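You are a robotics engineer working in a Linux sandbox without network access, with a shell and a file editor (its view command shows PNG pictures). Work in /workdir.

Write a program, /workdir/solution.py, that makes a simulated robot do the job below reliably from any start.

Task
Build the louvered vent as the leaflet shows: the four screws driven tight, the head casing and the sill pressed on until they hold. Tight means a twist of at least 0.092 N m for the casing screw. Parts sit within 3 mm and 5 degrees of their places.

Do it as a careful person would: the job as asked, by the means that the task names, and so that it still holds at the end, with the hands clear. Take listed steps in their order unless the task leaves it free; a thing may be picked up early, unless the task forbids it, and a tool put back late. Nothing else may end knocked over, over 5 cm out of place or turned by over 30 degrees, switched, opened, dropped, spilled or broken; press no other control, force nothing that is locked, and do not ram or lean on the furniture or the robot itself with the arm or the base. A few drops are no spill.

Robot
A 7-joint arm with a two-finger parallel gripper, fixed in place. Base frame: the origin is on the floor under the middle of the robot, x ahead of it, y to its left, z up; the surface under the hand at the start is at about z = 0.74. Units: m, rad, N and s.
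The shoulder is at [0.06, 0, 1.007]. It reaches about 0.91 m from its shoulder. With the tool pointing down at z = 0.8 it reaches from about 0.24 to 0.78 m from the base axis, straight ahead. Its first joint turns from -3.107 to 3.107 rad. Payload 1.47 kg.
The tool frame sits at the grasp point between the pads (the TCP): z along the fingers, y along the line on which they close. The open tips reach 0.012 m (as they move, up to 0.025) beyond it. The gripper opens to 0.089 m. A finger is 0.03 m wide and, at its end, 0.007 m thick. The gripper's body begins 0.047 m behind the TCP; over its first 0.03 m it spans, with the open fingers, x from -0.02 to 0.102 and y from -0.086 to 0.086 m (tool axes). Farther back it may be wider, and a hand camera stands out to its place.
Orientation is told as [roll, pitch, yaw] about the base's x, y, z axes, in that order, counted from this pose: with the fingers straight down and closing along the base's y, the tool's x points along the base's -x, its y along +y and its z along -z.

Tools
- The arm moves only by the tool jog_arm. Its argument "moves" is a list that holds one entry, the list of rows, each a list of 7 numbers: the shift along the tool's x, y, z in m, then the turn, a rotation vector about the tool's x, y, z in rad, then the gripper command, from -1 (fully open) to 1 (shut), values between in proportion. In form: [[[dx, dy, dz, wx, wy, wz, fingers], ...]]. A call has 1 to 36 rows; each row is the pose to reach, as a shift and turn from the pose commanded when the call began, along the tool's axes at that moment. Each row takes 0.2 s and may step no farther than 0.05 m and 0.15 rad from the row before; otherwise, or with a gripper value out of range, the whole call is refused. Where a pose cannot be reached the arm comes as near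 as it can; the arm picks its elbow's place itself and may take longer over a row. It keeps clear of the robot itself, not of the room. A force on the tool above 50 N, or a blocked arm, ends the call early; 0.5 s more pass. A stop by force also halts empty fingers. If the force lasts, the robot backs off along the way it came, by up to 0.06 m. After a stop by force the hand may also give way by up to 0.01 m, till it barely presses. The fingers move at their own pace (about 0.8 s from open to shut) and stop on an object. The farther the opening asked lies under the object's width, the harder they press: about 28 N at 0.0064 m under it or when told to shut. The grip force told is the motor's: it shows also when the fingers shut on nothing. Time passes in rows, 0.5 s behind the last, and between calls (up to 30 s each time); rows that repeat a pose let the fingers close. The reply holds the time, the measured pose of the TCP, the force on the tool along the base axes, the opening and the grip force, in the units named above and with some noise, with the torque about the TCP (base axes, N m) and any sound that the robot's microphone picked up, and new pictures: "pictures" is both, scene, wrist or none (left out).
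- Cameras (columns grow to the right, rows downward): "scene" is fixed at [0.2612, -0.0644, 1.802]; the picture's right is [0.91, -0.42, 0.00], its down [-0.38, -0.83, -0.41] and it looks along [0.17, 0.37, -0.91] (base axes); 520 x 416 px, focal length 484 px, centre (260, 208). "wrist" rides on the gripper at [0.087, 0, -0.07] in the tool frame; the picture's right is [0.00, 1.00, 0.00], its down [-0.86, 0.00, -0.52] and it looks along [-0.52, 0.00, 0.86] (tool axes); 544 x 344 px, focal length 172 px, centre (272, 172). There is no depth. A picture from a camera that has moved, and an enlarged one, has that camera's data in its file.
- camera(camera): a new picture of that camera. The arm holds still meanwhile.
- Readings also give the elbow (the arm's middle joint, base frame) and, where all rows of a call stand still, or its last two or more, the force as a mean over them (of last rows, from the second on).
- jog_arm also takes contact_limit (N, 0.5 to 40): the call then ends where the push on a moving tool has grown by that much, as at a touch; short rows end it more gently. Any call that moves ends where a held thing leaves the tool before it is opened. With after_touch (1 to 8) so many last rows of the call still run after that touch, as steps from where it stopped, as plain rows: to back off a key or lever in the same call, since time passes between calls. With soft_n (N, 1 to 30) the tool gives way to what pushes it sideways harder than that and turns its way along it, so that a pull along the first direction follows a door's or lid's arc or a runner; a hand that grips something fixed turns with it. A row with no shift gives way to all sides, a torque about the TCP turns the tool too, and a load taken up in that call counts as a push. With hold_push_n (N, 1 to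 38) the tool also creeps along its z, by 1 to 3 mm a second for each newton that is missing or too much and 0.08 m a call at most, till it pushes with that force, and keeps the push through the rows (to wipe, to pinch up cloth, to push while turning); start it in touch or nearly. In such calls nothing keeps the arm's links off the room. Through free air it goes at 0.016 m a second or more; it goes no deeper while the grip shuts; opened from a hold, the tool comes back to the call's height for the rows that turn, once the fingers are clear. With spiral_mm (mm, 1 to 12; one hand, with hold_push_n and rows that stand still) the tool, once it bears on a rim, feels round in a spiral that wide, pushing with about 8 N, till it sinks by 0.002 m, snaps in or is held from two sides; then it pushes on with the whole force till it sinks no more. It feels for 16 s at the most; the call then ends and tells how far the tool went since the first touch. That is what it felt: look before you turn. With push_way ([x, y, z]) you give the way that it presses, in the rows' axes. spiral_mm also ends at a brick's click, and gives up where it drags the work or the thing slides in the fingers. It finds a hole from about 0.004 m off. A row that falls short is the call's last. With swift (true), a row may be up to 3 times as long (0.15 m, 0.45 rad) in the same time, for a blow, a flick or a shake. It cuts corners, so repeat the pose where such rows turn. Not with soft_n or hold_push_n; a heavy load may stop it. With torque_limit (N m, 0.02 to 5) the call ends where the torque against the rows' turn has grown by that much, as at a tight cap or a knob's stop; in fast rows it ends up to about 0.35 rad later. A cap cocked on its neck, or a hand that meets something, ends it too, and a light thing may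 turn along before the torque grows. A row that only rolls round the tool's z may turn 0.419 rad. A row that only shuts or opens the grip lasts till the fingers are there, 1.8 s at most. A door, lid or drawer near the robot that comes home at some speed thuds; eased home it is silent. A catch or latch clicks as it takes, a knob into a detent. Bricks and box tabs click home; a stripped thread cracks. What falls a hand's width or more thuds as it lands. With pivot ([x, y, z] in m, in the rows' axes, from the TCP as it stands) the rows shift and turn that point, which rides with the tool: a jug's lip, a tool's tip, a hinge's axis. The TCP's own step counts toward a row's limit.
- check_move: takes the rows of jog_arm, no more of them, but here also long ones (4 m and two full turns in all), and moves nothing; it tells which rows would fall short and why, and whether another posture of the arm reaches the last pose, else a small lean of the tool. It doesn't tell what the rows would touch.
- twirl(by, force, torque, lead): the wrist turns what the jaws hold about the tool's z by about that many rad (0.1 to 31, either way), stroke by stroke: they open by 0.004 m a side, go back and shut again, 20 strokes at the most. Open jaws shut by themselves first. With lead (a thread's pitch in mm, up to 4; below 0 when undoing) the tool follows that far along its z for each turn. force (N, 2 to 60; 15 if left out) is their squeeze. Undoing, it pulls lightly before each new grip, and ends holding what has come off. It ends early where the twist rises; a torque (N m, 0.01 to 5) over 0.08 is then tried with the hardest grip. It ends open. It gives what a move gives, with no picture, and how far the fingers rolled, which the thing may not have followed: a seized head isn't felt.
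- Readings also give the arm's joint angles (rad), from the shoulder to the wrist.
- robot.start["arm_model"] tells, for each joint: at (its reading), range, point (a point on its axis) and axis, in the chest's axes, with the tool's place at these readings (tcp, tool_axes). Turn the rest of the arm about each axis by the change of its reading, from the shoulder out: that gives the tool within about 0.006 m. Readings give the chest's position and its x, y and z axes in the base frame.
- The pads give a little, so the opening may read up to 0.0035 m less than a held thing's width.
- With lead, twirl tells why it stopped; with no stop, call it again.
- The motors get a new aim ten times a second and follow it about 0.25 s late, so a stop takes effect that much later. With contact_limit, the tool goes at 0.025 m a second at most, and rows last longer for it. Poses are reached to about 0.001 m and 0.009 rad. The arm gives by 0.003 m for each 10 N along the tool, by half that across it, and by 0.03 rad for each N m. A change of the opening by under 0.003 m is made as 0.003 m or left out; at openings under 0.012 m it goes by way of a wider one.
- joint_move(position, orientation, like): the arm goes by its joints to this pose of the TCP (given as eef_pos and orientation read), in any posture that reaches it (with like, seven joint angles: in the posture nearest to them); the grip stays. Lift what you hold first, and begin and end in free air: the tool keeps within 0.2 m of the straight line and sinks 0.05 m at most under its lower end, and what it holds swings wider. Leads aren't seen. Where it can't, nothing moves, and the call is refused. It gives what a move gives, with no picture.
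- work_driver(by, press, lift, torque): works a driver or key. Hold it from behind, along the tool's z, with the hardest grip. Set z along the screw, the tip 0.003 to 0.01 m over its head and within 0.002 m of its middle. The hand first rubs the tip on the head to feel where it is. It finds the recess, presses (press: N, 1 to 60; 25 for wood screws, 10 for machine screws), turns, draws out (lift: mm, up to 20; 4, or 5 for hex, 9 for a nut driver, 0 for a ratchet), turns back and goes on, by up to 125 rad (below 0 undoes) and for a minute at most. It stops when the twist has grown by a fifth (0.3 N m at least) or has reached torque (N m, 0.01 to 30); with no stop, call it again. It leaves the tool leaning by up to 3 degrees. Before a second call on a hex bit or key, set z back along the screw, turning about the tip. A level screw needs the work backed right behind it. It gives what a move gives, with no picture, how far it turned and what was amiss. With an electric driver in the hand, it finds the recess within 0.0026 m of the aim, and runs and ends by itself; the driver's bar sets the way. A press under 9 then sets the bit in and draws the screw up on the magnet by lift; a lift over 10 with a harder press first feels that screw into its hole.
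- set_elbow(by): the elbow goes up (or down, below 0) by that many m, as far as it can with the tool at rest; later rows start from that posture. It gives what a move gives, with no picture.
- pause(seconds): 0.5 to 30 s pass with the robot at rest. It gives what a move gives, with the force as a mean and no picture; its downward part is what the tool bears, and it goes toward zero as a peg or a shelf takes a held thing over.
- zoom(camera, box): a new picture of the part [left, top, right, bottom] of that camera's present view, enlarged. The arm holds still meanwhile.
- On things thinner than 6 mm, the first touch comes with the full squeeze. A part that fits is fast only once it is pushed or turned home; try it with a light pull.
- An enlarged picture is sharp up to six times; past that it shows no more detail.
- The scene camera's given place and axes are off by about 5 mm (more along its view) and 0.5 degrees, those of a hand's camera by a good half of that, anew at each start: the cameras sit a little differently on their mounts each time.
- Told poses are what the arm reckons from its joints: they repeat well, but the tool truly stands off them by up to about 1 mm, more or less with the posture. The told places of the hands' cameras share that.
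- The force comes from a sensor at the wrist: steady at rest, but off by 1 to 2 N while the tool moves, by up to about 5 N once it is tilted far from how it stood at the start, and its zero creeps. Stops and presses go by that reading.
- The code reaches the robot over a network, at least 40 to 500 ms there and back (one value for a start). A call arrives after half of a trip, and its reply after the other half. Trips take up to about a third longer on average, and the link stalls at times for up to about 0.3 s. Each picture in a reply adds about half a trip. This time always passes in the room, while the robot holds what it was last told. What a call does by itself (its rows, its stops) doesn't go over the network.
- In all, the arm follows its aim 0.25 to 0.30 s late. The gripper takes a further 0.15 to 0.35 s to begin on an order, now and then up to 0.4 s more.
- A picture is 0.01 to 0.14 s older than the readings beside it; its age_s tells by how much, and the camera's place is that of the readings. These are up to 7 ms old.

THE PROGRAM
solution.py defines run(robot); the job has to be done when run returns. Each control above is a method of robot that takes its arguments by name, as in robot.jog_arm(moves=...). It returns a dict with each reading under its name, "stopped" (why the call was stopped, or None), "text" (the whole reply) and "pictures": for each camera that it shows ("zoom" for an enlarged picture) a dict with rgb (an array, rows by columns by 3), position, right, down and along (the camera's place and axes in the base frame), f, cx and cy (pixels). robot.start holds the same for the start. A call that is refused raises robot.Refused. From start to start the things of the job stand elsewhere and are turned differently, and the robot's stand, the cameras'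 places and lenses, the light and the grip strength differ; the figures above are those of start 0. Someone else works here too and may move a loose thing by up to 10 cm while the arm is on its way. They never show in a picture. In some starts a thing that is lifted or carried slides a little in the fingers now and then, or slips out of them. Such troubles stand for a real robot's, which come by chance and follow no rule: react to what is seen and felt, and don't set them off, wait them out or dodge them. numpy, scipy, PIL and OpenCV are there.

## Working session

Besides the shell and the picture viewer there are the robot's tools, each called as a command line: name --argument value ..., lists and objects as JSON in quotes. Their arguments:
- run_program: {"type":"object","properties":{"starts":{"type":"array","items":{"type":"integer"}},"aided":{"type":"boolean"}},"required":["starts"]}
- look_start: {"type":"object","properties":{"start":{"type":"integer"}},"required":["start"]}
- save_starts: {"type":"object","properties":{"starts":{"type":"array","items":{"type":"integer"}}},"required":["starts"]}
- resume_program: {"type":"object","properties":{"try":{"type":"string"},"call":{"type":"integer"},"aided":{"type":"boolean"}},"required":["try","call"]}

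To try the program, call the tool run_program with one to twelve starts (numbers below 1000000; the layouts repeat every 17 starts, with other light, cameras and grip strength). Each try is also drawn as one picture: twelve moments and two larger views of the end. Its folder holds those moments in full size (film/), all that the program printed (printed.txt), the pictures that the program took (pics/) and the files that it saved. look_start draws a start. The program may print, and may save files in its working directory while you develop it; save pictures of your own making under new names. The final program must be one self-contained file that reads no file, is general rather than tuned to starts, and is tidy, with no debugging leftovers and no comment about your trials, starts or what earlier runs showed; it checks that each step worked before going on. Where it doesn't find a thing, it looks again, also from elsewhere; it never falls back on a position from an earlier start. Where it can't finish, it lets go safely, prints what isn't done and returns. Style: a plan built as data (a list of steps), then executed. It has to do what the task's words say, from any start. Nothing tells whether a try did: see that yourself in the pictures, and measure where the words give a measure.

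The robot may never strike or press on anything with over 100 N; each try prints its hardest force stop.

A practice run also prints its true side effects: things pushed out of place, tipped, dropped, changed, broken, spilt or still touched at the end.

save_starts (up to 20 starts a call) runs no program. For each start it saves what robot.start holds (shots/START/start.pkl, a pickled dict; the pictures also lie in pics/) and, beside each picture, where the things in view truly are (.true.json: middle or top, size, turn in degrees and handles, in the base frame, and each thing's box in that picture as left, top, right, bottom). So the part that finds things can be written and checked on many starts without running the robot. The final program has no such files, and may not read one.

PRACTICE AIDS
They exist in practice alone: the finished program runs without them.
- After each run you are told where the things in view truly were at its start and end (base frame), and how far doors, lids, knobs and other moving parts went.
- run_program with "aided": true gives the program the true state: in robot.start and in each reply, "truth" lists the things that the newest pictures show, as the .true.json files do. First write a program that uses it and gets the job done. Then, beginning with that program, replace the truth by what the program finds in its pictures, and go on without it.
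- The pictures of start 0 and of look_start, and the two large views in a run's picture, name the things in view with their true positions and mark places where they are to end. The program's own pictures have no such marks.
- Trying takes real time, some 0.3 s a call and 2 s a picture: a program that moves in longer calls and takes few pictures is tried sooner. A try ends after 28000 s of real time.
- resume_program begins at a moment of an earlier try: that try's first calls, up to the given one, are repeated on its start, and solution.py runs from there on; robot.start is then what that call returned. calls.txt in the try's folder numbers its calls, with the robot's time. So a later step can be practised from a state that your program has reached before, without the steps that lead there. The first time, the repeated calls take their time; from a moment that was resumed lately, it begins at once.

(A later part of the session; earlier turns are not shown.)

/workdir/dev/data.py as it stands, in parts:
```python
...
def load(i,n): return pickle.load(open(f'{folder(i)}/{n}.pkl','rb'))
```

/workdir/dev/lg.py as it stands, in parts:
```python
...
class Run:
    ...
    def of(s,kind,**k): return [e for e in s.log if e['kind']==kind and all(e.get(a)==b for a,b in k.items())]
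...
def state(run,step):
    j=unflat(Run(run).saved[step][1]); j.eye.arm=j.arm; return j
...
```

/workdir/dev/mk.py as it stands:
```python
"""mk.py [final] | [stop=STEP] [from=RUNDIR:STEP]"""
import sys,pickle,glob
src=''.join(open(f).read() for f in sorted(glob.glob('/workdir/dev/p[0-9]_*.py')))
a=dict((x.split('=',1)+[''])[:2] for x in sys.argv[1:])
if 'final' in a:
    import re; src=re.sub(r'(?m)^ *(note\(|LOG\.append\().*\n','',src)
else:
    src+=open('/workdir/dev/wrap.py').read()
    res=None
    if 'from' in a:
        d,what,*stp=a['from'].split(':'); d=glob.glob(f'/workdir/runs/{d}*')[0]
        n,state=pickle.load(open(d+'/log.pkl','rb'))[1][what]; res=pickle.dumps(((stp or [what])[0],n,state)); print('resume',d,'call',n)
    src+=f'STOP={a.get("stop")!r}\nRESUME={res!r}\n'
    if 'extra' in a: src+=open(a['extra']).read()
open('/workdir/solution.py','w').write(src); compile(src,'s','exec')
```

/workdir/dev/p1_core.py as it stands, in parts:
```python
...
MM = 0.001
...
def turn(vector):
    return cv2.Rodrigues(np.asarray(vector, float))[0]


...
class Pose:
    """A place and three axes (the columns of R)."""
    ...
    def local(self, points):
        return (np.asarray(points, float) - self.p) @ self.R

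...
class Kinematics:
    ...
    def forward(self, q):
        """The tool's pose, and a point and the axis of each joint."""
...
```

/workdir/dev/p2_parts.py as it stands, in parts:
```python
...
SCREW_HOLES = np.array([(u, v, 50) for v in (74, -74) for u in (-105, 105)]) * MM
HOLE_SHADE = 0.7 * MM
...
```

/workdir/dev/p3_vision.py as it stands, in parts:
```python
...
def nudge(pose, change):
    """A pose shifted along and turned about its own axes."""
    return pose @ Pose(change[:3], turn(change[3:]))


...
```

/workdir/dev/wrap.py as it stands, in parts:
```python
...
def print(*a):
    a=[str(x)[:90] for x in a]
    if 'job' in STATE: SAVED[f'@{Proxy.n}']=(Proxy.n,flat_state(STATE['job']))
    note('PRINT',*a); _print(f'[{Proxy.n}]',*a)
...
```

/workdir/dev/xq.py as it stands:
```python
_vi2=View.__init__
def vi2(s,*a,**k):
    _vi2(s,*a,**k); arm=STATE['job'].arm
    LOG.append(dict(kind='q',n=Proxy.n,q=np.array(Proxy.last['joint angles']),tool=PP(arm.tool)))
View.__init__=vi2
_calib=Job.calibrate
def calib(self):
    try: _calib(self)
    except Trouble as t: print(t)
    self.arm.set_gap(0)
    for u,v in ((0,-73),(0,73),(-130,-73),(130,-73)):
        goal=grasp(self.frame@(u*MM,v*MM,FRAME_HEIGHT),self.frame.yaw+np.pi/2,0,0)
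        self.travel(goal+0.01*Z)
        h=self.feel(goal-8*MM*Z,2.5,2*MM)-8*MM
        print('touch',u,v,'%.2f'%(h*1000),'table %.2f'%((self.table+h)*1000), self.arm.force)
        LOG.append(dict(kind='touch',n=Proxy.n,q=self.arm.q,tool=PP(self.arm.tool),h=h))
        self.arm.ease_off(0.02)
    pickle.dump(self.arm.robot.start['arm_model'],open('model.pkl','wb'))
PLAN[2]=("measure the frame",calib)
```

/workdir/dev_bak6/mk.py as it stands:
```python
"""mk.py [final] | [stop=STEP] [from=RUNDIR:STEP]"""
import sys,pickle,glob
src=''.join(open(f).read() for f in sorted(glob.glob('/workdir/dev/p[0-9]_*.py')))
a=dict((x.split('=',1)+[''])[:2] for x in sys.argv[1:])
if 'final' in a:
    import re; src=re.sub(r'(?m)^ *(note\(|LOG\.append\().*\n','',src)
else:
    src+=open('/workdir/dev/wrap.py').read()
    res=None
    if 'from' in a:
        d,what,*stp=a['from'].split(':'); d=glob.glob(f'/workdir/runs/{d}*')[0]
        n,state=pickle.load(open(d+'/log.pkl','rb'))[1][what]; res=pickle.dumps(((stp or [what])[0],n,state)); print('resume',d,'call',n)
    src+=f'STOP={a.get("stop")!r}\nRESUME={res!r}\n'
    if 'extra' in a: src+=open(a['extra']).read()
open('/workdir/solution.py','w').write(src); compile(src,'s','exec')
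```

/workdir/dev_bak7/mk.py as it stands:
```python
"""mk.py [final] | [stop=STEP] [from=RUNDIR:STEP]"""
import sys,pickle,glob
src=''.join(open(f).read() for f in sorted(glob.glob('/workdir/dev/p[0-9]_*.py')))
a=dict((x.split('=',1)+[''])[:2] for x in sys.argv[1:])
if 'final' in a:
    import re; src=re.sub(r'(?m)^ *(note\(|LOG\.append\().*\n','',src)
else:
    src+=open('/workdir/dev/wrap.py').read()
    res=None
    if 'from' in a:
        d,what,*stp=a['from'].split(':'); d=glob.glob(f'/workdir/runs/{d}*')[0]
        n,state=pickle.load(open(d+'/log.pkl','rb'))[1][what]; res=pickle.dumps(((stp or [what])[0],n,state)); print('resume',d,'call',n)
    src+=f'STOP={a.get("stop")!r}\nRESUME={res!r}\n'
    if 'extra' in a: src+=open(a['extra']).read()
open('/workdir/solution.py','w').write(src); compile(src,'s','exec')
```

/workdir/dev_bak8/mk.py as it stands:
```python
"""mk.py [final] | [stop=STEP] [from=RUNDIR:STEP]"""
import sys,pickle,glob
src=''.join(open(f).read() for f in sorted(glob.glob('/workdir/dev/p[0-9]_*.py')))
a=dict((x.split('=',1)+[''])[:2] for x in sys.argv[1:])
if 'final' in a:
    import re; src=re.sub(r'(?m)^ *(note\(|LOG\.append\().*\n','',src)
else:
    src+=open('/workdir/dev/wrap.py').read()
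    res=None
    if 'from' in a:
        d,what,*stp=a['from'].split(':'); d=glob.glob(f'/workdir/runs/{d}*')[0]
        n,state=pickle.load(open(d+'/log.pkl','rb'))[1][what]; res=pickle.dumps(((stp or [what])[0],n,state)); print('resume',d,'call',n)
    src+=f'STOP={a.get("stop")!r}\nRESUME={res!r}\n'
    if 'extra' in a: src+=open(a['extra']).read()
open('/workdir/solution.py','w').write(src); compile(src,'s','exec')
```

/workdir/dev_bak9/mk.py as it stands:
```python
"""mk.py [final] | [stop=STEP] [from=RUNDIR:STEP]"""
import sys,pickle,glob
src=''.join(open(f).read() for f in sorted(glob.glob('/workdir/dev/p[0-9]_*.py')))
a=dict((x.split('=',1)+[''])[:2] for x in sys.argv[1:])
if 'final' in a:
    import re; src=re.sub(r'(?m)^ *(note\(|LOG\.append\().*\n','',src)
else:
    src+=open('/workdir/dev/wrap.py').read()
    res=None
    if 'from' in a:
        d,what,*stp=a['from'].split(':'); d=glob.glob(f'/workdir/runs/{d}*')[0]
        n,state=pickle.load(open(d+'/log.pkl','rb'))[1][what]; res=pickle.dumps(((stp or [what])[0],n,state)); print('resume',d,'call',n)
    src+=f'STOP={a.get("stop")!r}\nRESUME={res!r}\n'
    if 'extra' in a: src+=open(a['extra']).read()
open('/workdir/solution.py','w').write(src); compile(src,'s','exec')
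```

run_program --starts '[148,142,140,146]' --aided true

```text
start 148: the program crashed; ended at 11 s after 4 calls; force stops 0; side effects: none; picture: runs/105_start148/film.png
truly, at the start (base frame, m): louver slat middle [0.161, 0.373, 0.774], turned 45.0 degrees; louver slat middle [0.181, 0.393, 0.774], turned 45.0 degrees; louver slat middle [0.201, 0.413, 0.774], turned 45.0 degrees; louver slat middle [0.221, 0.433, 0.774], turned 45.0 degrees; louver slat middle [0.241, 0.452, 0.774], turned 45.0 degrees; louver slat middle [0.26, 0.472, 0.774], turned 45.0 degrees; louver slat middle [0.28, 0.492, 0.774], turned 45.0 degrees; louver slat middle [0.3, 0.512, 0.774], turned 45.0 degrees; louver slat middle [0.32, 0.532, 0.774], turned 45.0 degrees; side casing middle [0.302, 0.157, 0.746], turned -45.0 degrees; side casing middle [0.439, 0.146, 0.746], turned -42.0 degrees; head casing middle [0.587, -0.011, 0.755], turned -49.0 degrees; dark sill middle [0.643, -0.035, 0.753], turned -45.0 degrees
truly, at the end (base frame, m): louver slat middle [0.161, 0.373, 0.774], turned 45.0 degrees; louver slat middle [0.181, 0.393, 0.774], turned 45.0 degrees; louver slat middle [0.201, 0.413, 0.774], turned 45.0 degrees; louver slat middle [0.221, 0.433, 0.774], turned 45.0 degrees; louver slat middle [0.241, 0.452, 0.774], turned 45.0 degrees; louver slat middle [0.26, 0.472, 0.774], turned 45.0 degrees; louver slat middle [0.28, 0.492, 0.774], turned 45.0 degrees; louver slat middle [0.3, 0.512, 0.774], turned 45.0 degrees; louver slat middle [0.32, 0.532, 0.774], turned 45.0 degrees; side casing middle [0.302, 0.157, 0.746], turned -45.0 degrees; side casing middle [0.439, 0.146, 0.746], turned -42.0 degrees; head casing middle [0.587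, -0.011, 0.755], turned -49.0 degrees; dark sill middle [0.643, -0.035, 0.753], turned -45.0 degrees; electric cross screwdriver middle [0.7, 0.144, 0.899], turned -37.0 degrees; vent frame middle [0.499, 0.286, 0.769], turned -45.0 degrees; way bar (green end pushed in: it drives in; red: o middle [0.698, 0.141, 0.848], slid to 0.005 (shut -0.005, open 0.005)
truly, parts that move: way bar (green end pushed in: it drives in; red: o slides from -5 (shut) to 5 (open) mm: 5 at the start, 5 to 5 on the way, 5 at the end
Traceback (most recent call last):
  File "solution.py", line 2576, in run
    try: _run(robot)
         ~~~~^^^^^^^
  File "solution.py", line 2422, in run
    if not carry_out(job, step):
           ~~~~~~~~~^^^^^^^^^^^
  File "solution.py", line 2564, in carry_out
    return _carry(job,step)
  File "solution.py", line 2411, in carry_out
    action(job, *arguments)
    ~~~~~~^^^^^^^^^^^^^^^^^
  File "solution.py", line 1432, in find_frame
    score, frame = self.eye.whole().search(FRAME.faces, spot, 0.5, 4 * MM)[0]
                   ~~~~~~~~~~~~~~^^
  File "solution.py", line 847, in whole
    return self._view(picture)
           ~~~~~~~~~~^^^^^^^^^
  File "solution.py", line 841, in _view
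    return View(picture, self.correction, self.table, hand)
  File "solution.py", line 2586, in vi2
    LOG.append(dict(kind='q',n=Proxy.n,q=np.array(Proxy.last['joint angles']),tool=PP(arm.tool)))
                                                  ~~~~~~~~~~^^^^^^^^^^^^^^^^
KeyError: 'joint angles'

start 142: the program crashed; ended at 6 s after 3 calls; force stops 0; side effects: none; picture: runs/105_start142/film.png
truly, at the start (base frame, m): louver slat middle [0.091, 0.515, 0.774], turned 45.0 degrees; louver slat middle [0.11, 0.535, 0.774], turned 45.0 degrees; louver slat middle [0.13, 0.554, 0.774], turned 45.0 degrees; louver slat middle [0.15, 0.574, 0.774], turned 45.0 degrees; louver slat middle [0.17, 0.594, 0.774], turned 45.0 degrees; louver slat middle [0.19, 0.614, 0.774], turned 45.0 degrees; louver slat middle [0.209, 0.634, 0.774], turned 45.0 degrees; louver slat middle [0.229, 0.653, 0.774], turned 45.0 degrees; louver slat middle [0.249, 0.673, 0.774], turned 45.0 degrees; side casing middle [0.197, 0.334, 0.746], turned -47.0 degrees; side casing middle [0.365, 0.277, 0.746], turned -50.0 degrees; head casing middle [0.54, 0.151, 0.755], turned -43.0 degrees; dark sill middle [0.56, 0.09, 0.753], turned -46.0 degrees; vent frame middle [0.428, 0.428, 0.769], turned -45.0 degrees
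truly, at the end (base frame, m): louver slat middle [0.091, 0.515, 0.774], turned 45.0 degrees; louver slat middle [0.11, 0.535, 0.774], turned 45.0 degrees; louver slat middle [0.13, 0.554, 0.774], turned 45.0 degrees; louver slat middle [0.15, 0.574, 0.774], turned 45.0 degrees; louver slat middle [0.17, 0.594, 0.774], turned 45.0 degrees; louver slat middle [0.19, 0.614, 0.774], turned 45.0 degrees; louver slat middle [0.209, 0.634, 0.774], turned 45.0 degrees; louver slat middle [0.229, 0.653, 0.774], turned 45.0 degrees; louver slat middle [0.249, 0.673, 0.774], turned 45.0 degrees; side casing middle [0.197, 0.334, 0.746], turned -47.0 degrees; side casing middle [0.365, 0.277, 0.746], turned -50.0 degrees; head casing middle [0.54, 0.151, 0.755], turned -43.0 degrees; dark sill middle [0.56, 0.09, 0.753], turned -46.0 degrees; vent frame middle [0.428, 0.428, 0.769], turned -45.0 degrees
Traceback (most recent call last):
  File "solution.py", line 2576, in run
    try: _run(robot)
         ~~~~^^^^^^^
  File "solution.py", line 2422, in run
    if not carry_out(job, step):
           ~~~~~~~~~^^^^^^^^^^^
  File "solution.py", line 2564, in carry_out
    return _carry(job,step)
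  File "solution.py", line 2411, in carry_out
    action(job, *arguments)
    ~~~~~~^^^^^^^^^^^^^^^^^
  File "solution.py", line 1432, in find_frame
    score, frame = self.eye.whole().search(FRAME.faces, spot, 0.5, 4 * MM)[0]
                   ~~~~~~~~~~~~~~^^
  File "solution.py", line 847, in whole
    return self._view(picture)
           ~~~~~~~~~~^^^^^^^^^
  File "solution.py", line 841, in _view
    return View(picture, self.correction, self.table, hand)
  File "solution.py", line 2586, in vi2
    LOG.append(dict(kind='q',n=Proxy.n,q=np.array(Proxy.last['joint angles']),tool=PP(arm.tool)))
                                                  ~~~~~~~~~~^^^^^^^^^^^^^^^^
KeyError: 'joint angles'

start 140: the program crashed; ended at 8 s after 3 calls; force stops 0; side effects: none; picture: runs/105_start140/film.png
truly, at the start (base frame, m): louver slat middle [0.126, 0.409, 0.774], turned 45.0 degrees; louver slat middle [0.146, 0.428, 0.774], turned 45.0 degrees; louver slat middle [0.166, 0.448, 0.774], turned 45.0 degrees; louver slat middle [0.185, 0.468, 0.774], turned 45.0 degrees; louver slat middle [0.205, 0.488, 0.774], turned 45.0 degrees; louver slat middle [0.225, 0.508, 0.774], turned 45.0 degrees; louver slat middle [0.245, 0.527, 0.774], turned 45.0 degrees; louver slat middle [0.265, 0.547, 0.774], turned 45.0 degrees; louver slat middle [0.284, 0.567, 0.774], turned 45.0 degrees; side casing middle [0.31, 0.173, 0.746], turned -39.0 degrees; side casing middle [0.379, 0.218, 0.746], turned -45.0 degrees; head casing middle [0.54, 0.049, 0.755], turned 116.0 degrees; dark sill middle [0.633, -0.005, 0.753], turned -37.0 degrees; casing screw middle [0.539, -0.103, 0.743], turned -86.0 degrees; electric cross screwdriver middle [0.676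, 0.179, 0.899], turned -44.0 degrees; way bar (green end pushed in: it drives in; red: o middle [0.673, 0.176, 0.848], slid to 0.005 (shut -0.005, open 0.005)
truly, at the end (base frame, m): louver slat middle [0.126, 0.409, 0.774], turned 45.0 degrees; louver slat middle [0.146, 0.428, 0.774], turned 45.0 degrees; louver slat middle [0.166, 0.448, 0.774], turned 45.0 degrees; louver slat middle [0.185, 0.468, 0.774], turned 45.0 degrees; louver slat middle [0.205, 0.488, 0.774], turned 45.0 degrees; louver slat middle [0.225, 0.508, 0.774], turned 45.0 degrees; louver slat middle [0.245, 0.527, 0.774], turned 45.0 degrees; louver slat middle [0.265, 0.547, 0.774], turned 45.0 degrees; louver slat middle [0.284, 0.567, 0.774], turned 45.0 degrees; side casing middle [0.31, 0.173, 0.746], turned -39.0 degrees; side casing middle [0.379, 0.218, 0.746], turned -45.0 degrees; head casing middle [0.54, 0.049, 0.755], turned 116.0 degrees; dark sill middle [0.633, -0.005, 0.753], turned -37.0 degrees; electric cross screwdriver middle [0.676, 0.179, 0.899], turned -44.0 degrees; vent frame middle [0.463, 0.322, 0.769], turned -45.0 degrees; way bar (green end pushed in: it drives in; red: o middle [0.673, 0.176, 0.848], slid to 0.005 (shut -0.005, open 0.005)
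truly, parts that move: way bar (green end pushed in: it drives in; red: o slides from -5 (shut) to 5 (open) mm: 5 at the start, 5 to 5 on the way, 5 at the end
Traceback (most recent call last):
  File "solution.py", line 2576, in run
    try: _run(robot)
         ~~~~^^^^^^^
  File "solution.py", line 2422, in run
    if not carry_out(job, step):
           ~~~~~~~~~^^^^^^^^^^^
  File "solution.py", line 2564, in carry_out
    return _carry(job,step)
  File "solution.py", line 2411, in carry_out
    action(job, *arguments)
    ~~~~~~^^^^^^^^^^^^^^^^^
  File "solution.py", line 1432, in find_frame
    score, frame = self.eye.whole().search(FRAME.faces, spot, 0.5, 4 * MM)[0]
                   ~~~~~~~~~~~~~~^^
  File "solution.py", line 847, in whole
    return self._view(picture)
           ~~~~~~~~~~^^^^^^^^^
  File "solution.py", line 841, in _view
    return View(picture, self.correction, self.table, hand)
  File "solution.py", line 2586, in vi2
    LOG.append(dict(kind='q',n=Proxy.n,q=np.array(Proxy.last['joint angles']),tool=PP(arm.tool)))
                                                  ~~~~~~~~~~^^^^^^^^^^^^^^^^
KeyError: 'joint angles'

start 146: the program crashed; ended at 9 s after 3 calls; force stops 0; side effects: none; picture: runs/105_start146/film.png
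truly, at the start (base frame, m): louver slat middle [0.126, 0.479, 0.774], turned 45.0 degrees; louver slat middle [0.146, 0.499, 0.774], turned 45.0 degrees; louver slat middle [0.166, 0.519, 0.774], turned 45.0 degrees; louver slat middle [0.185, 0.539, 0.774], turned 45.0 degrees; louver slat middle [0.205, 0.559, 0.774], turned 45.0 degrees; louver slat middle [0.225, 0.578, 0.774], turned 45.0 degrees; louver slat middle [0.245, 0.598, 0.774], turned 45.0 degrees; louver slat middle [0.265, 0.618, 0.774], turned 45.0 degrees; louver slat middle [0.284, 0.638, 0.774], turned 45.0 degrees; side casing middle [0.333, 0.217, 0.746], turned -48.0 degrees; side casing middle [0.36, 0.293, 0.746], turned -39.0 degrees; head casing middle [0.551, 0.13, 0.755], turned -66.0 degrees; dark sill middle [0.629, 0.05, 0.753], turned -49.0 degrees; casing screw middle [0.751, -0.07, 0.743], turned 24.0 degrees; casing screw middle [0.541, -0.053, 0.743], turned -178.0 degrees
truly, at the end (base frame, m): louver slat middle [0.126, 0.479, 0.774], turned 45.0 degrees; louver slat middle [0.146, 0.499, 0.774], turned 45.0 degrees; louver slat middle [0.166, 0.519, 0.774], turned 45.0 degrees; louver slat middle [0.185, 0.539, 0.774], turned 45.0 degrees; louver slat middle [0.205, 0.559, 0.774], turned 45.0 degrees; louver slat middle [0.225, 0.578, 0.774], turned 45.0 degrees; louver slat middle [0.245, 0.598, 0.774], turned 45.0 degrees; louver slat middle [0.265, 0.618, 0.774], turned 45.0 degrees; louver slat middle [0.284, 0.638, 0.774], turned 45.0 degrees; side casing middle [0.333, 0.217, 0.746], turned -48.0 degrees; side casing middle [0.36, 0.293, 0.746], turned -39.0 degrees; head casing middle [0.551, 0.13, 0.755], turned -66.0 degrees; dark sill middle [0.629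, 0.05, 0.753], turned -49.0 degrees; casing screw middle [0.751, -0.07, 0.743], turned 24.0 degrees; casing screw middle [0.541, -0.053, 0.743], turned -178.0 degrees; vent frame middle [0.463, 0.392, 0.769], turned -45.0 degrees
Traceback (most recent call last):
  File "solution.py", line 2576, in run
    try: _run(robot)
         ~~~~^^^^^^^
  File "solution.py", line 2422, in run
    if not carry_out(job, step):
           ~~~~~~~~~^^^^^^^^^^^
  File "solution.py", line 2564, in carry_out
    return _carry(job,step)
  File "solution.py", line 2411, in carry_out
    action(job, *arguments)
    ~~~~~~^^^^^^^^^^^^^^^^^
  File "solution.py", line 1432, in find_frame
    score, frame = self.eye.whole().search(FRAME.faces, spot, 0.5, 4 * MM)[0]
                   ~~~~~~~~~~~~~~^^
  File "solution.py", line 847, in whole
    return self._view(picture)
           ~~~~~~~~~~^^^^^^^^^
  File "solution.py", line 841, in _view
    return View(picture, self.correction, self.table, hand)
  File "solution.py", line 2586, in vi2
    LOG.append(dict(kind='q',n=Proxy.n,q=np.array(Proxy.last['joint angles']),tool=PP(arm.tool)))
                                                  ~~~~~~~~~~^^^^^^^^^^^^^^^^
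KeyError: 'joint angles'
```

```bash
cd /workdir/dev && sed -i "s/q=np.array(Proxy.last\['joint angles'\])/q=arm.q/; /model.pkl/d" xq.py && python3 mk.py "stop=find the slats" extra=xq.py
```

```text
(no output)
```

run_program --starts '[148,142]' --aided true

```text
start 148: the program ran to its end; ended at 577 s after 363 calls; force stops 0; side effects: none; picture: runs/106_start148/film.png
truly, at the start (base frame, m): louver slat middle [0.161, 0.373, 0.774], turned 45.0 degrees; louver slat middle [0.181, 0.393, 0.774], turned 45.0 degrees; louver slat middle [0.201, 0.413, 0.774], turned 45.0 degrees; louver slat middle [0.221, 0.433, 0.774], turned 45.0 degrees; louver slat middle [0.241, 0.452, 0.774], turned 45.0 degrees; louver slat middle [0.26, 0.472, 0.774], turned 45.0 degrees; louver slat middle [0.28, 0.492, 0.774], turned 45.0 degrees; louver slat middle [0.3, 0.512, 0.774], turned 45.0 degrees; louver slat middle [0.32, 0.532, 0.774], turned 45.0 degrees; side casing middle [0.302, 0.157, 0.746], turned -45.0 degrees; side casing middle [0.439, 0.146, 0.746], turned -42.0 degrees; head casing middle [0.587, -0.011, 0.755], turned -49.0 degrees; dark sill middle [0.643, -0.035, 0.753], turned -45.0 degrees
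truly, at the end (base frame, m): louver slat middle [0.161, 0.373, 0.774], turned 45.0 degrees; louver slat middle [0.181, 0.393, 0.774], turned 45.0 degrees; louver slat middle [0.201, 0.413, 0.774], turned 45.0 degrees; louver slat middle [0.221, 0.433, 0.774], turned 45.0 degrees; louver slat middle [0.241, 0.452, 0.774], turned 45.0 degrees; louver slat middle [0.26, 0.472, 0.774], turned 45.0 degrees; louver slat middle [0.28, 0.492, 0.774], turned 45.0 degrees; louver slat middle [0.3, 0.512, 0.774], turned 45.0 degrees; louver slat middle [0.32, 0.532, 0.774], turned 45.0 degrees; side casing middle [0.302, 0.157, 0.746], turned -45.0 degrees; side casing middle [0.439, 0.146, 0.746], turned -42.0 degrees; head casing middle [0.587, -0.011, 0.755], turned -49.0 degrees; dark sill middle [0.643, -0.035, 0.753], turned -45.0 degrees; casing screw middle [0.626, -0.133, 0.743], turned -117.0 degrees; casing screw middle [0.412, 0.024, 0.743], turned -146.0 degrees; vent frame middle [0.499, 0.286, 0.769], turned -45.0 degrees
truly, parts that move: way bar (green end pushed in: it drives in; red: o slides from -5 (shut) to 5 (open) mm: 5 at the start, 5 to 5 on the way, 5 at the end
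[50] touch 0 -73 -4.37 table 739.30 [0.4 0.1 0.7]
[51] measure the frame: there is no room for the hand
[93] touch 0 -73 -4.14 table 739.60 [ 0.  -0.1  0.4]
[94] measure the frame: there is no room for the hand
[136] touch 0 -73 -4.21 table 739.60 [0.3 0.1 0.4]
[137] measure the frame: there is no room for the hand
[183] touch 0 -73 -4.61 table 739.20 [0.3 0.  0.1]
[184] measure the frame: there is no room for the hand
[228] touch 0 -73 -4.50 table 739.30 [ 0.3  0.1 -0.1]
[229] measure the frame: there is no room for the hand
[273] touch 0 -73 -4.54 table 739.30 [ 0.1 -0.3  0.3]
[274] measure the frame: there is no room for the hand
[317] touch 0 -73 -4.46 table 739.40 [ 0.3 -0.4  0.2]
[318] measure the frame: there is no room for the hand
[360] touch 0 -73 -4.37 table 739.50 [-0.4 -0.8  0.4]
[361] measure the frame: there is no room for the hand
[363] Not done: measure the frame, find the slats, slat 1, slat 2, measure the frame again, slat 3, slat 4

start 142: the program ran to its end; ended at 491 s after 347 calls; force stops 0; side effects: none; picture: runs/106_start142/film.png
truly, at the start (base frame, m): louver slat middle [0.091, 0.515, 0.774], turned 45.0 degrees; louver slat middle [0.11, 0.535, 0.774], turned 45.0 degrees; louver slat middle [0.13, 0.554, 0.774], turned 45.0 degrees; louver slat middle [0.15, 0.574, 0.774], turned 45.0 degrees; louver slat middle [0.17, 0.594, 0.774], turned 45.0 degrees; louver slat middle [0.19, 0.614, 0.774], turned 45.0 degrees; louver slat middle [0.209, 0.634, 0.774], turned 45.0 degrees; louver slat middle [0.229, 0.653, 0.774], turned 45.0 degrees; louver slat middle [0.249, 0.673, 0.774], turned 45.0 degrees; side casing middle [0.197, 0.334, 0.746], turned -47.0 degrees; side casing middle [0.365, 0.277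, 0.746], turned -50.0 degrees; head casing middle [0.54, 0.151, 0.755], turned -43.0 degrees; dark sill middle [0.56, 0.09, 0.753], turned -46.0 degrees; vent frame middle [0.428, 0.428, 0.769], turned -45.0 degrees
truly, at the end (base frame, m): louver slat middle [0.091, 0.515, 0.774], turned 45.0 degrees; louver slat middle [0.11, 0.535, 0.774], turned 45.0 degrees; louver slat middle [0.13, 0.554, 0.774], turned 45.0 degrees; louver slat middle [0.15, 0.574, 0.774], turned 45.0 degrees; louver slat middle [0.17, 0.594, 0.774], turned 45.0 degrees; louver slat middle [0.19, 0.614, 0.774], turned 45.0 degrees; louver slat middle [0.209, 0.634, 0.774], turned 45.0 degrees; louver slat middle [0.229, 0.653, 0.774], turned 45.0 degrees; louver slat middle [0.249, 0.673, 0.774], turned 45.0 degrees; side casing middle [0.197, 0.334, 0.746], turned -47.0 degrees; side casing middle [0.365, 0.277, 0.746], turned -50.0 degrees; head casing middle [0.54, 0.151, 0.755], turned -43.0 degrees; dark sill middle [0.56, 0.09, 0.753], turned -46.0 degrees; casing screw middle [0.624, -0.048, 0.743], turned -136.0 degrees; vent frame middle [0.428, 0.428, 0.769], turned -45.0 degrees; vent leaflet middle [0.576, 0.615, 0.873], turned -35.0 degrees
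truly, parts that move: way bar (green end pushed in: it drives in; red: o slides from -5 (shut) to 5 (open) mm: 5 at the start, 5 to 5 on the way, 5 at the end
[49] touch 0 -73 -2.52 table 739.10 [-0.3 -0.3  0.7]
[50] measure the frame: there is no room for the hand
[90] touch 0 -73 -2.34 table 739.20 [-0.1 -0.4  0.3]
[91] measure the frame: there is no room for the hand
[134] touch 0 -73 -2.25 table 739.30 [-0.1 -0.5  0.2]
[135] measure the frame: there is no room for the hand
[175] touch 0 -73 -2.35 table 739.30 [ 0.  -0.4  0.6]
[176] measure the frame: there is no room for the hand
[219] touch 0 -73 -2.53 table 739.20 [-0.1 -0.4  0.6]
[220] measure the frame: there is no room for the hand
[260] touch 0 -73 -2.52 table 739.20 [-0.2 -0.6  0.6]
[261] measure the frame: there is no room for the hand
[303] touch 0 -73 -2.51 table 739.20 [-0.2 -0.4  0.9]
[304] measure the frame: there is no room for the hand
[344] touch 0 -73 -2.69 table 739.00 [-0.1 -0.6  0.8]
[345] measure the frame: there is no room for the hand
[347] Not done: measure the frame, find the slats, slat 1, slat 2, measure the frame again, slat 3, slat 4
```

```bash
cd /workdir/dev && cat > t76.py <<'EOF'
__name__='x'; exec(open('/workdir/dev/lg.py').read())
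np.set_printoptions(precision=2,suppress=True,linewidth=200)
def sightings(name):
    r=Run(name); out=[]
    k=[k for k in r.saved if k.startswith('@')][0]; j=state(name,k); Q={e['n']:e for e in r.of('q')}
    for e in r.of('hole'):
        if e['pixel'] is None: continue
        P=json.load(open(r.file[e['n']][:-3]+'json'))
        H=SCREW_HOLES-HOLE_SHADE*Z
        h=H[np.argmin(np.linalg.norm(j.frame@H-e['place'],axis=1))]
        t,pts,ax=j.arm.model.forward(Q[e['n']]['q'])
        out.append((Pose(*e['told']),P['f'],np.array([P['cx'],P['cy']])-0.5,h,e['pixel'],pts,ax))
    return out,j.frame
def fit(S,frame,sig,fs=0):
    play=np.r_[[4*MM]*3,[0.006]*3]
    def res(v):
        cor=nudge(Pose(),v[:6]); fr=nudge(frame,np.r_[v[6:9],0,0,v[9]]); dq=v[10:17]
        o=[]
        for told,f,c,h,px,pts,ax in S:
            w=dq@ax; t=Pose(told.p+dq@np.cross(ax,told.p-pts),turn(w)@told.R)
            l=(t@cor).local(fr@h); xy=l[:2]/l[2]*(1+v[17])
            o.append((c+f*xy-px)*l[2]/f/(0.3*MM))
        return np.concatenate(o+[v[:6]/play,dq/sig,[v[17]/(fs or 1e-6)]])
    a=least_squares(res,np.zeros(18),loss='soft_l1',x_scale=0.005)
    return a.x,a.fun[:-14].reshape(-1,2)*0.3,nudge(frame,np.r_[a.x[6:9],0,0,a.x[9]])
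for name in sys.argv[1:]:
    S,fr=sightings(name); print(len(S))
    for n in (27,54):
      for sig,fs in ((1e-6,0),(0.002,0),(0.02,0),(0.02,0.02)):
        x,f,p=fit(S[:n],fr,sig,fs); print(name[4:],n,sig,'miss %.2f rms %.2f'%(np.median(abs(f)),np.sqrt((f**2).mean())),x[:3]*1000,x[3:6]*1000,'dq',x[10:17]*1000,'f%.2f'%(x[17]*100),p.p*1000)
EOF
python3 t76.py 106_start148 106_start142
```

```text
181
start148 27 1e-06 miss 0.41 rms 0.74 [1.51 3.98 0.08] [ 8.93 -7.5   9.54] dq [ 0. -0. -0. -0. -0. -0.  0.] f-0.00 [497.37 286.05 743.69]
start148 27 0.002 miss 0.08 rms 0.11 [ 1.67 -0.19  1.91] [-0.67 -7.3   9.65] dq [-0.01 -2.21 -3.12  4.52 -1.21 -7.73  0.82] f0.00 [499.93 285.23 740.13]
start148 27 0.02 miss 0.06 rms 0.10 [ 0.8  -0.34  1.88] [-1.19 -1.64  0.27] dq [-1.42 -2.87 -4.04  5.9  -1.34 -8.39 11.9 ] f0.00 [500.37 283.96 739.85]
start148 27 0.02 miss 0.06 rms 0.10 [ 0.82 -0.4   1.75] [-1.31 -1.69  0.24] dq [-1.35 -2.98 -4.    5.97 -1.35 -8.54 11.96] f0.09 [500.39 284.03 739.8 ]
start148 54 1e-06 miss 0.43 rms 0.75 [1.29 3.98 0.24] [ 8.68 -6.35 10.08] dq [-0. -0. -0. -0. -0. -0.  0.] f-0.00 [497.41 285.95 743.71]
start148 54 0.002 miss 0.09 rms 0.13 [ 1.85 -0.3   2.14] [-1.01 -7.63  9.72] dq [-0.   -2.69 -3.19  5.71 -1.42 -8.53  0.79] f-0.00 [499.84 284.97 739.67]
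start148 54 0.02 miss 0.09 rms 0.12 [ 0.95 -0.38  2.13] [-1.27 -2.02  0.46] dq [-1.12 -3.02 -3.71  6.39 -1.44 -8.87 11.66] f0.00 [500.19 284.14 739.52]
start148 54 0.02 miss 0.09 rms 0.12 [ 0.95 -0.4   2.09] [-1.31 -2.03  0.45] dq [-1.08 -3.05 -3.71  6.42 -1.44 -8.91 11.67] f0.03 [500.19 284.16 739.5 ]
195
start142 27 1e-06 miss 0.26 rms 0.53 [ 0.6   1.61 -3.78] [-2.47 -0.1  -0.06] dq [-0. -0. -0. -0.  0. -0. -0.] f-0.00 [426.35 427.37 741.63]
start142 27 0.002 miss 0.08 rms 0.12 [-0.67 -0.11 -2.1 ] [-5.58  2.88 -1.58] dq [-0.03 -1.2  -0.82  1.38  3.65 -2.57 -0.32] f0.00 [426.55 428.46 739.68]
start142 27 0.02 miss 0.07 rms 0.12 [-0.38 -0.31 -1.77] [-5.87  1.35  0.61] dq [-1.89 -1.98 -1.9   2.25  3.74 -3.01 -2.96] f0.00 [427.78 427.29 739.37]
start142 27 0.02 miss 0.08 rms 0.11 [-0.38 -0.38 -1.89] [-6.    1.36  0.64] dq [-1.64 -1.76 -2.02  2.2   3.71 -3.17 -2.99] f0.13 [427.76 427.38 739.12]
start142 54 1e-06 miss 0.31 rms 0.49 [ 0.37  1.23 -3.8 ] [-3.85  0.79  0.02] dq [-0. -0.  0. -0.  0. -0. -0.] f-0.00 [426.45 427.43 741.53]
start142 54 0.002 miss 0.09 rms 0.13 [-0.64 -0.14 -2.03] [-5.68  3.01 -1.56] dq [-0.02 -1.16 -1.33  1.5   3.54 -2.68 -0.34] f0.00 [426.8  428.18 739.51]
start142 54 0.02 miss 0.08 rms 0.13 [-0.37 -0.26 -1.81] [-5.8   1.5   0.82] dq [-1.85 -1.66 -2.11  2.04  3.61 -2.96 -3.15] f0.00 [427.9  427.18 739.32]
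start142 54 0.02 miss 0.08 rms 0.13 [-0.37 -0.27 -1.86] [-5.82  1.5   0.83] dq [-1.72 -1.62 -2.11  2.02  3.61 -2.99 -3.16] f0.03 [427.86 427.24 739.29]
```

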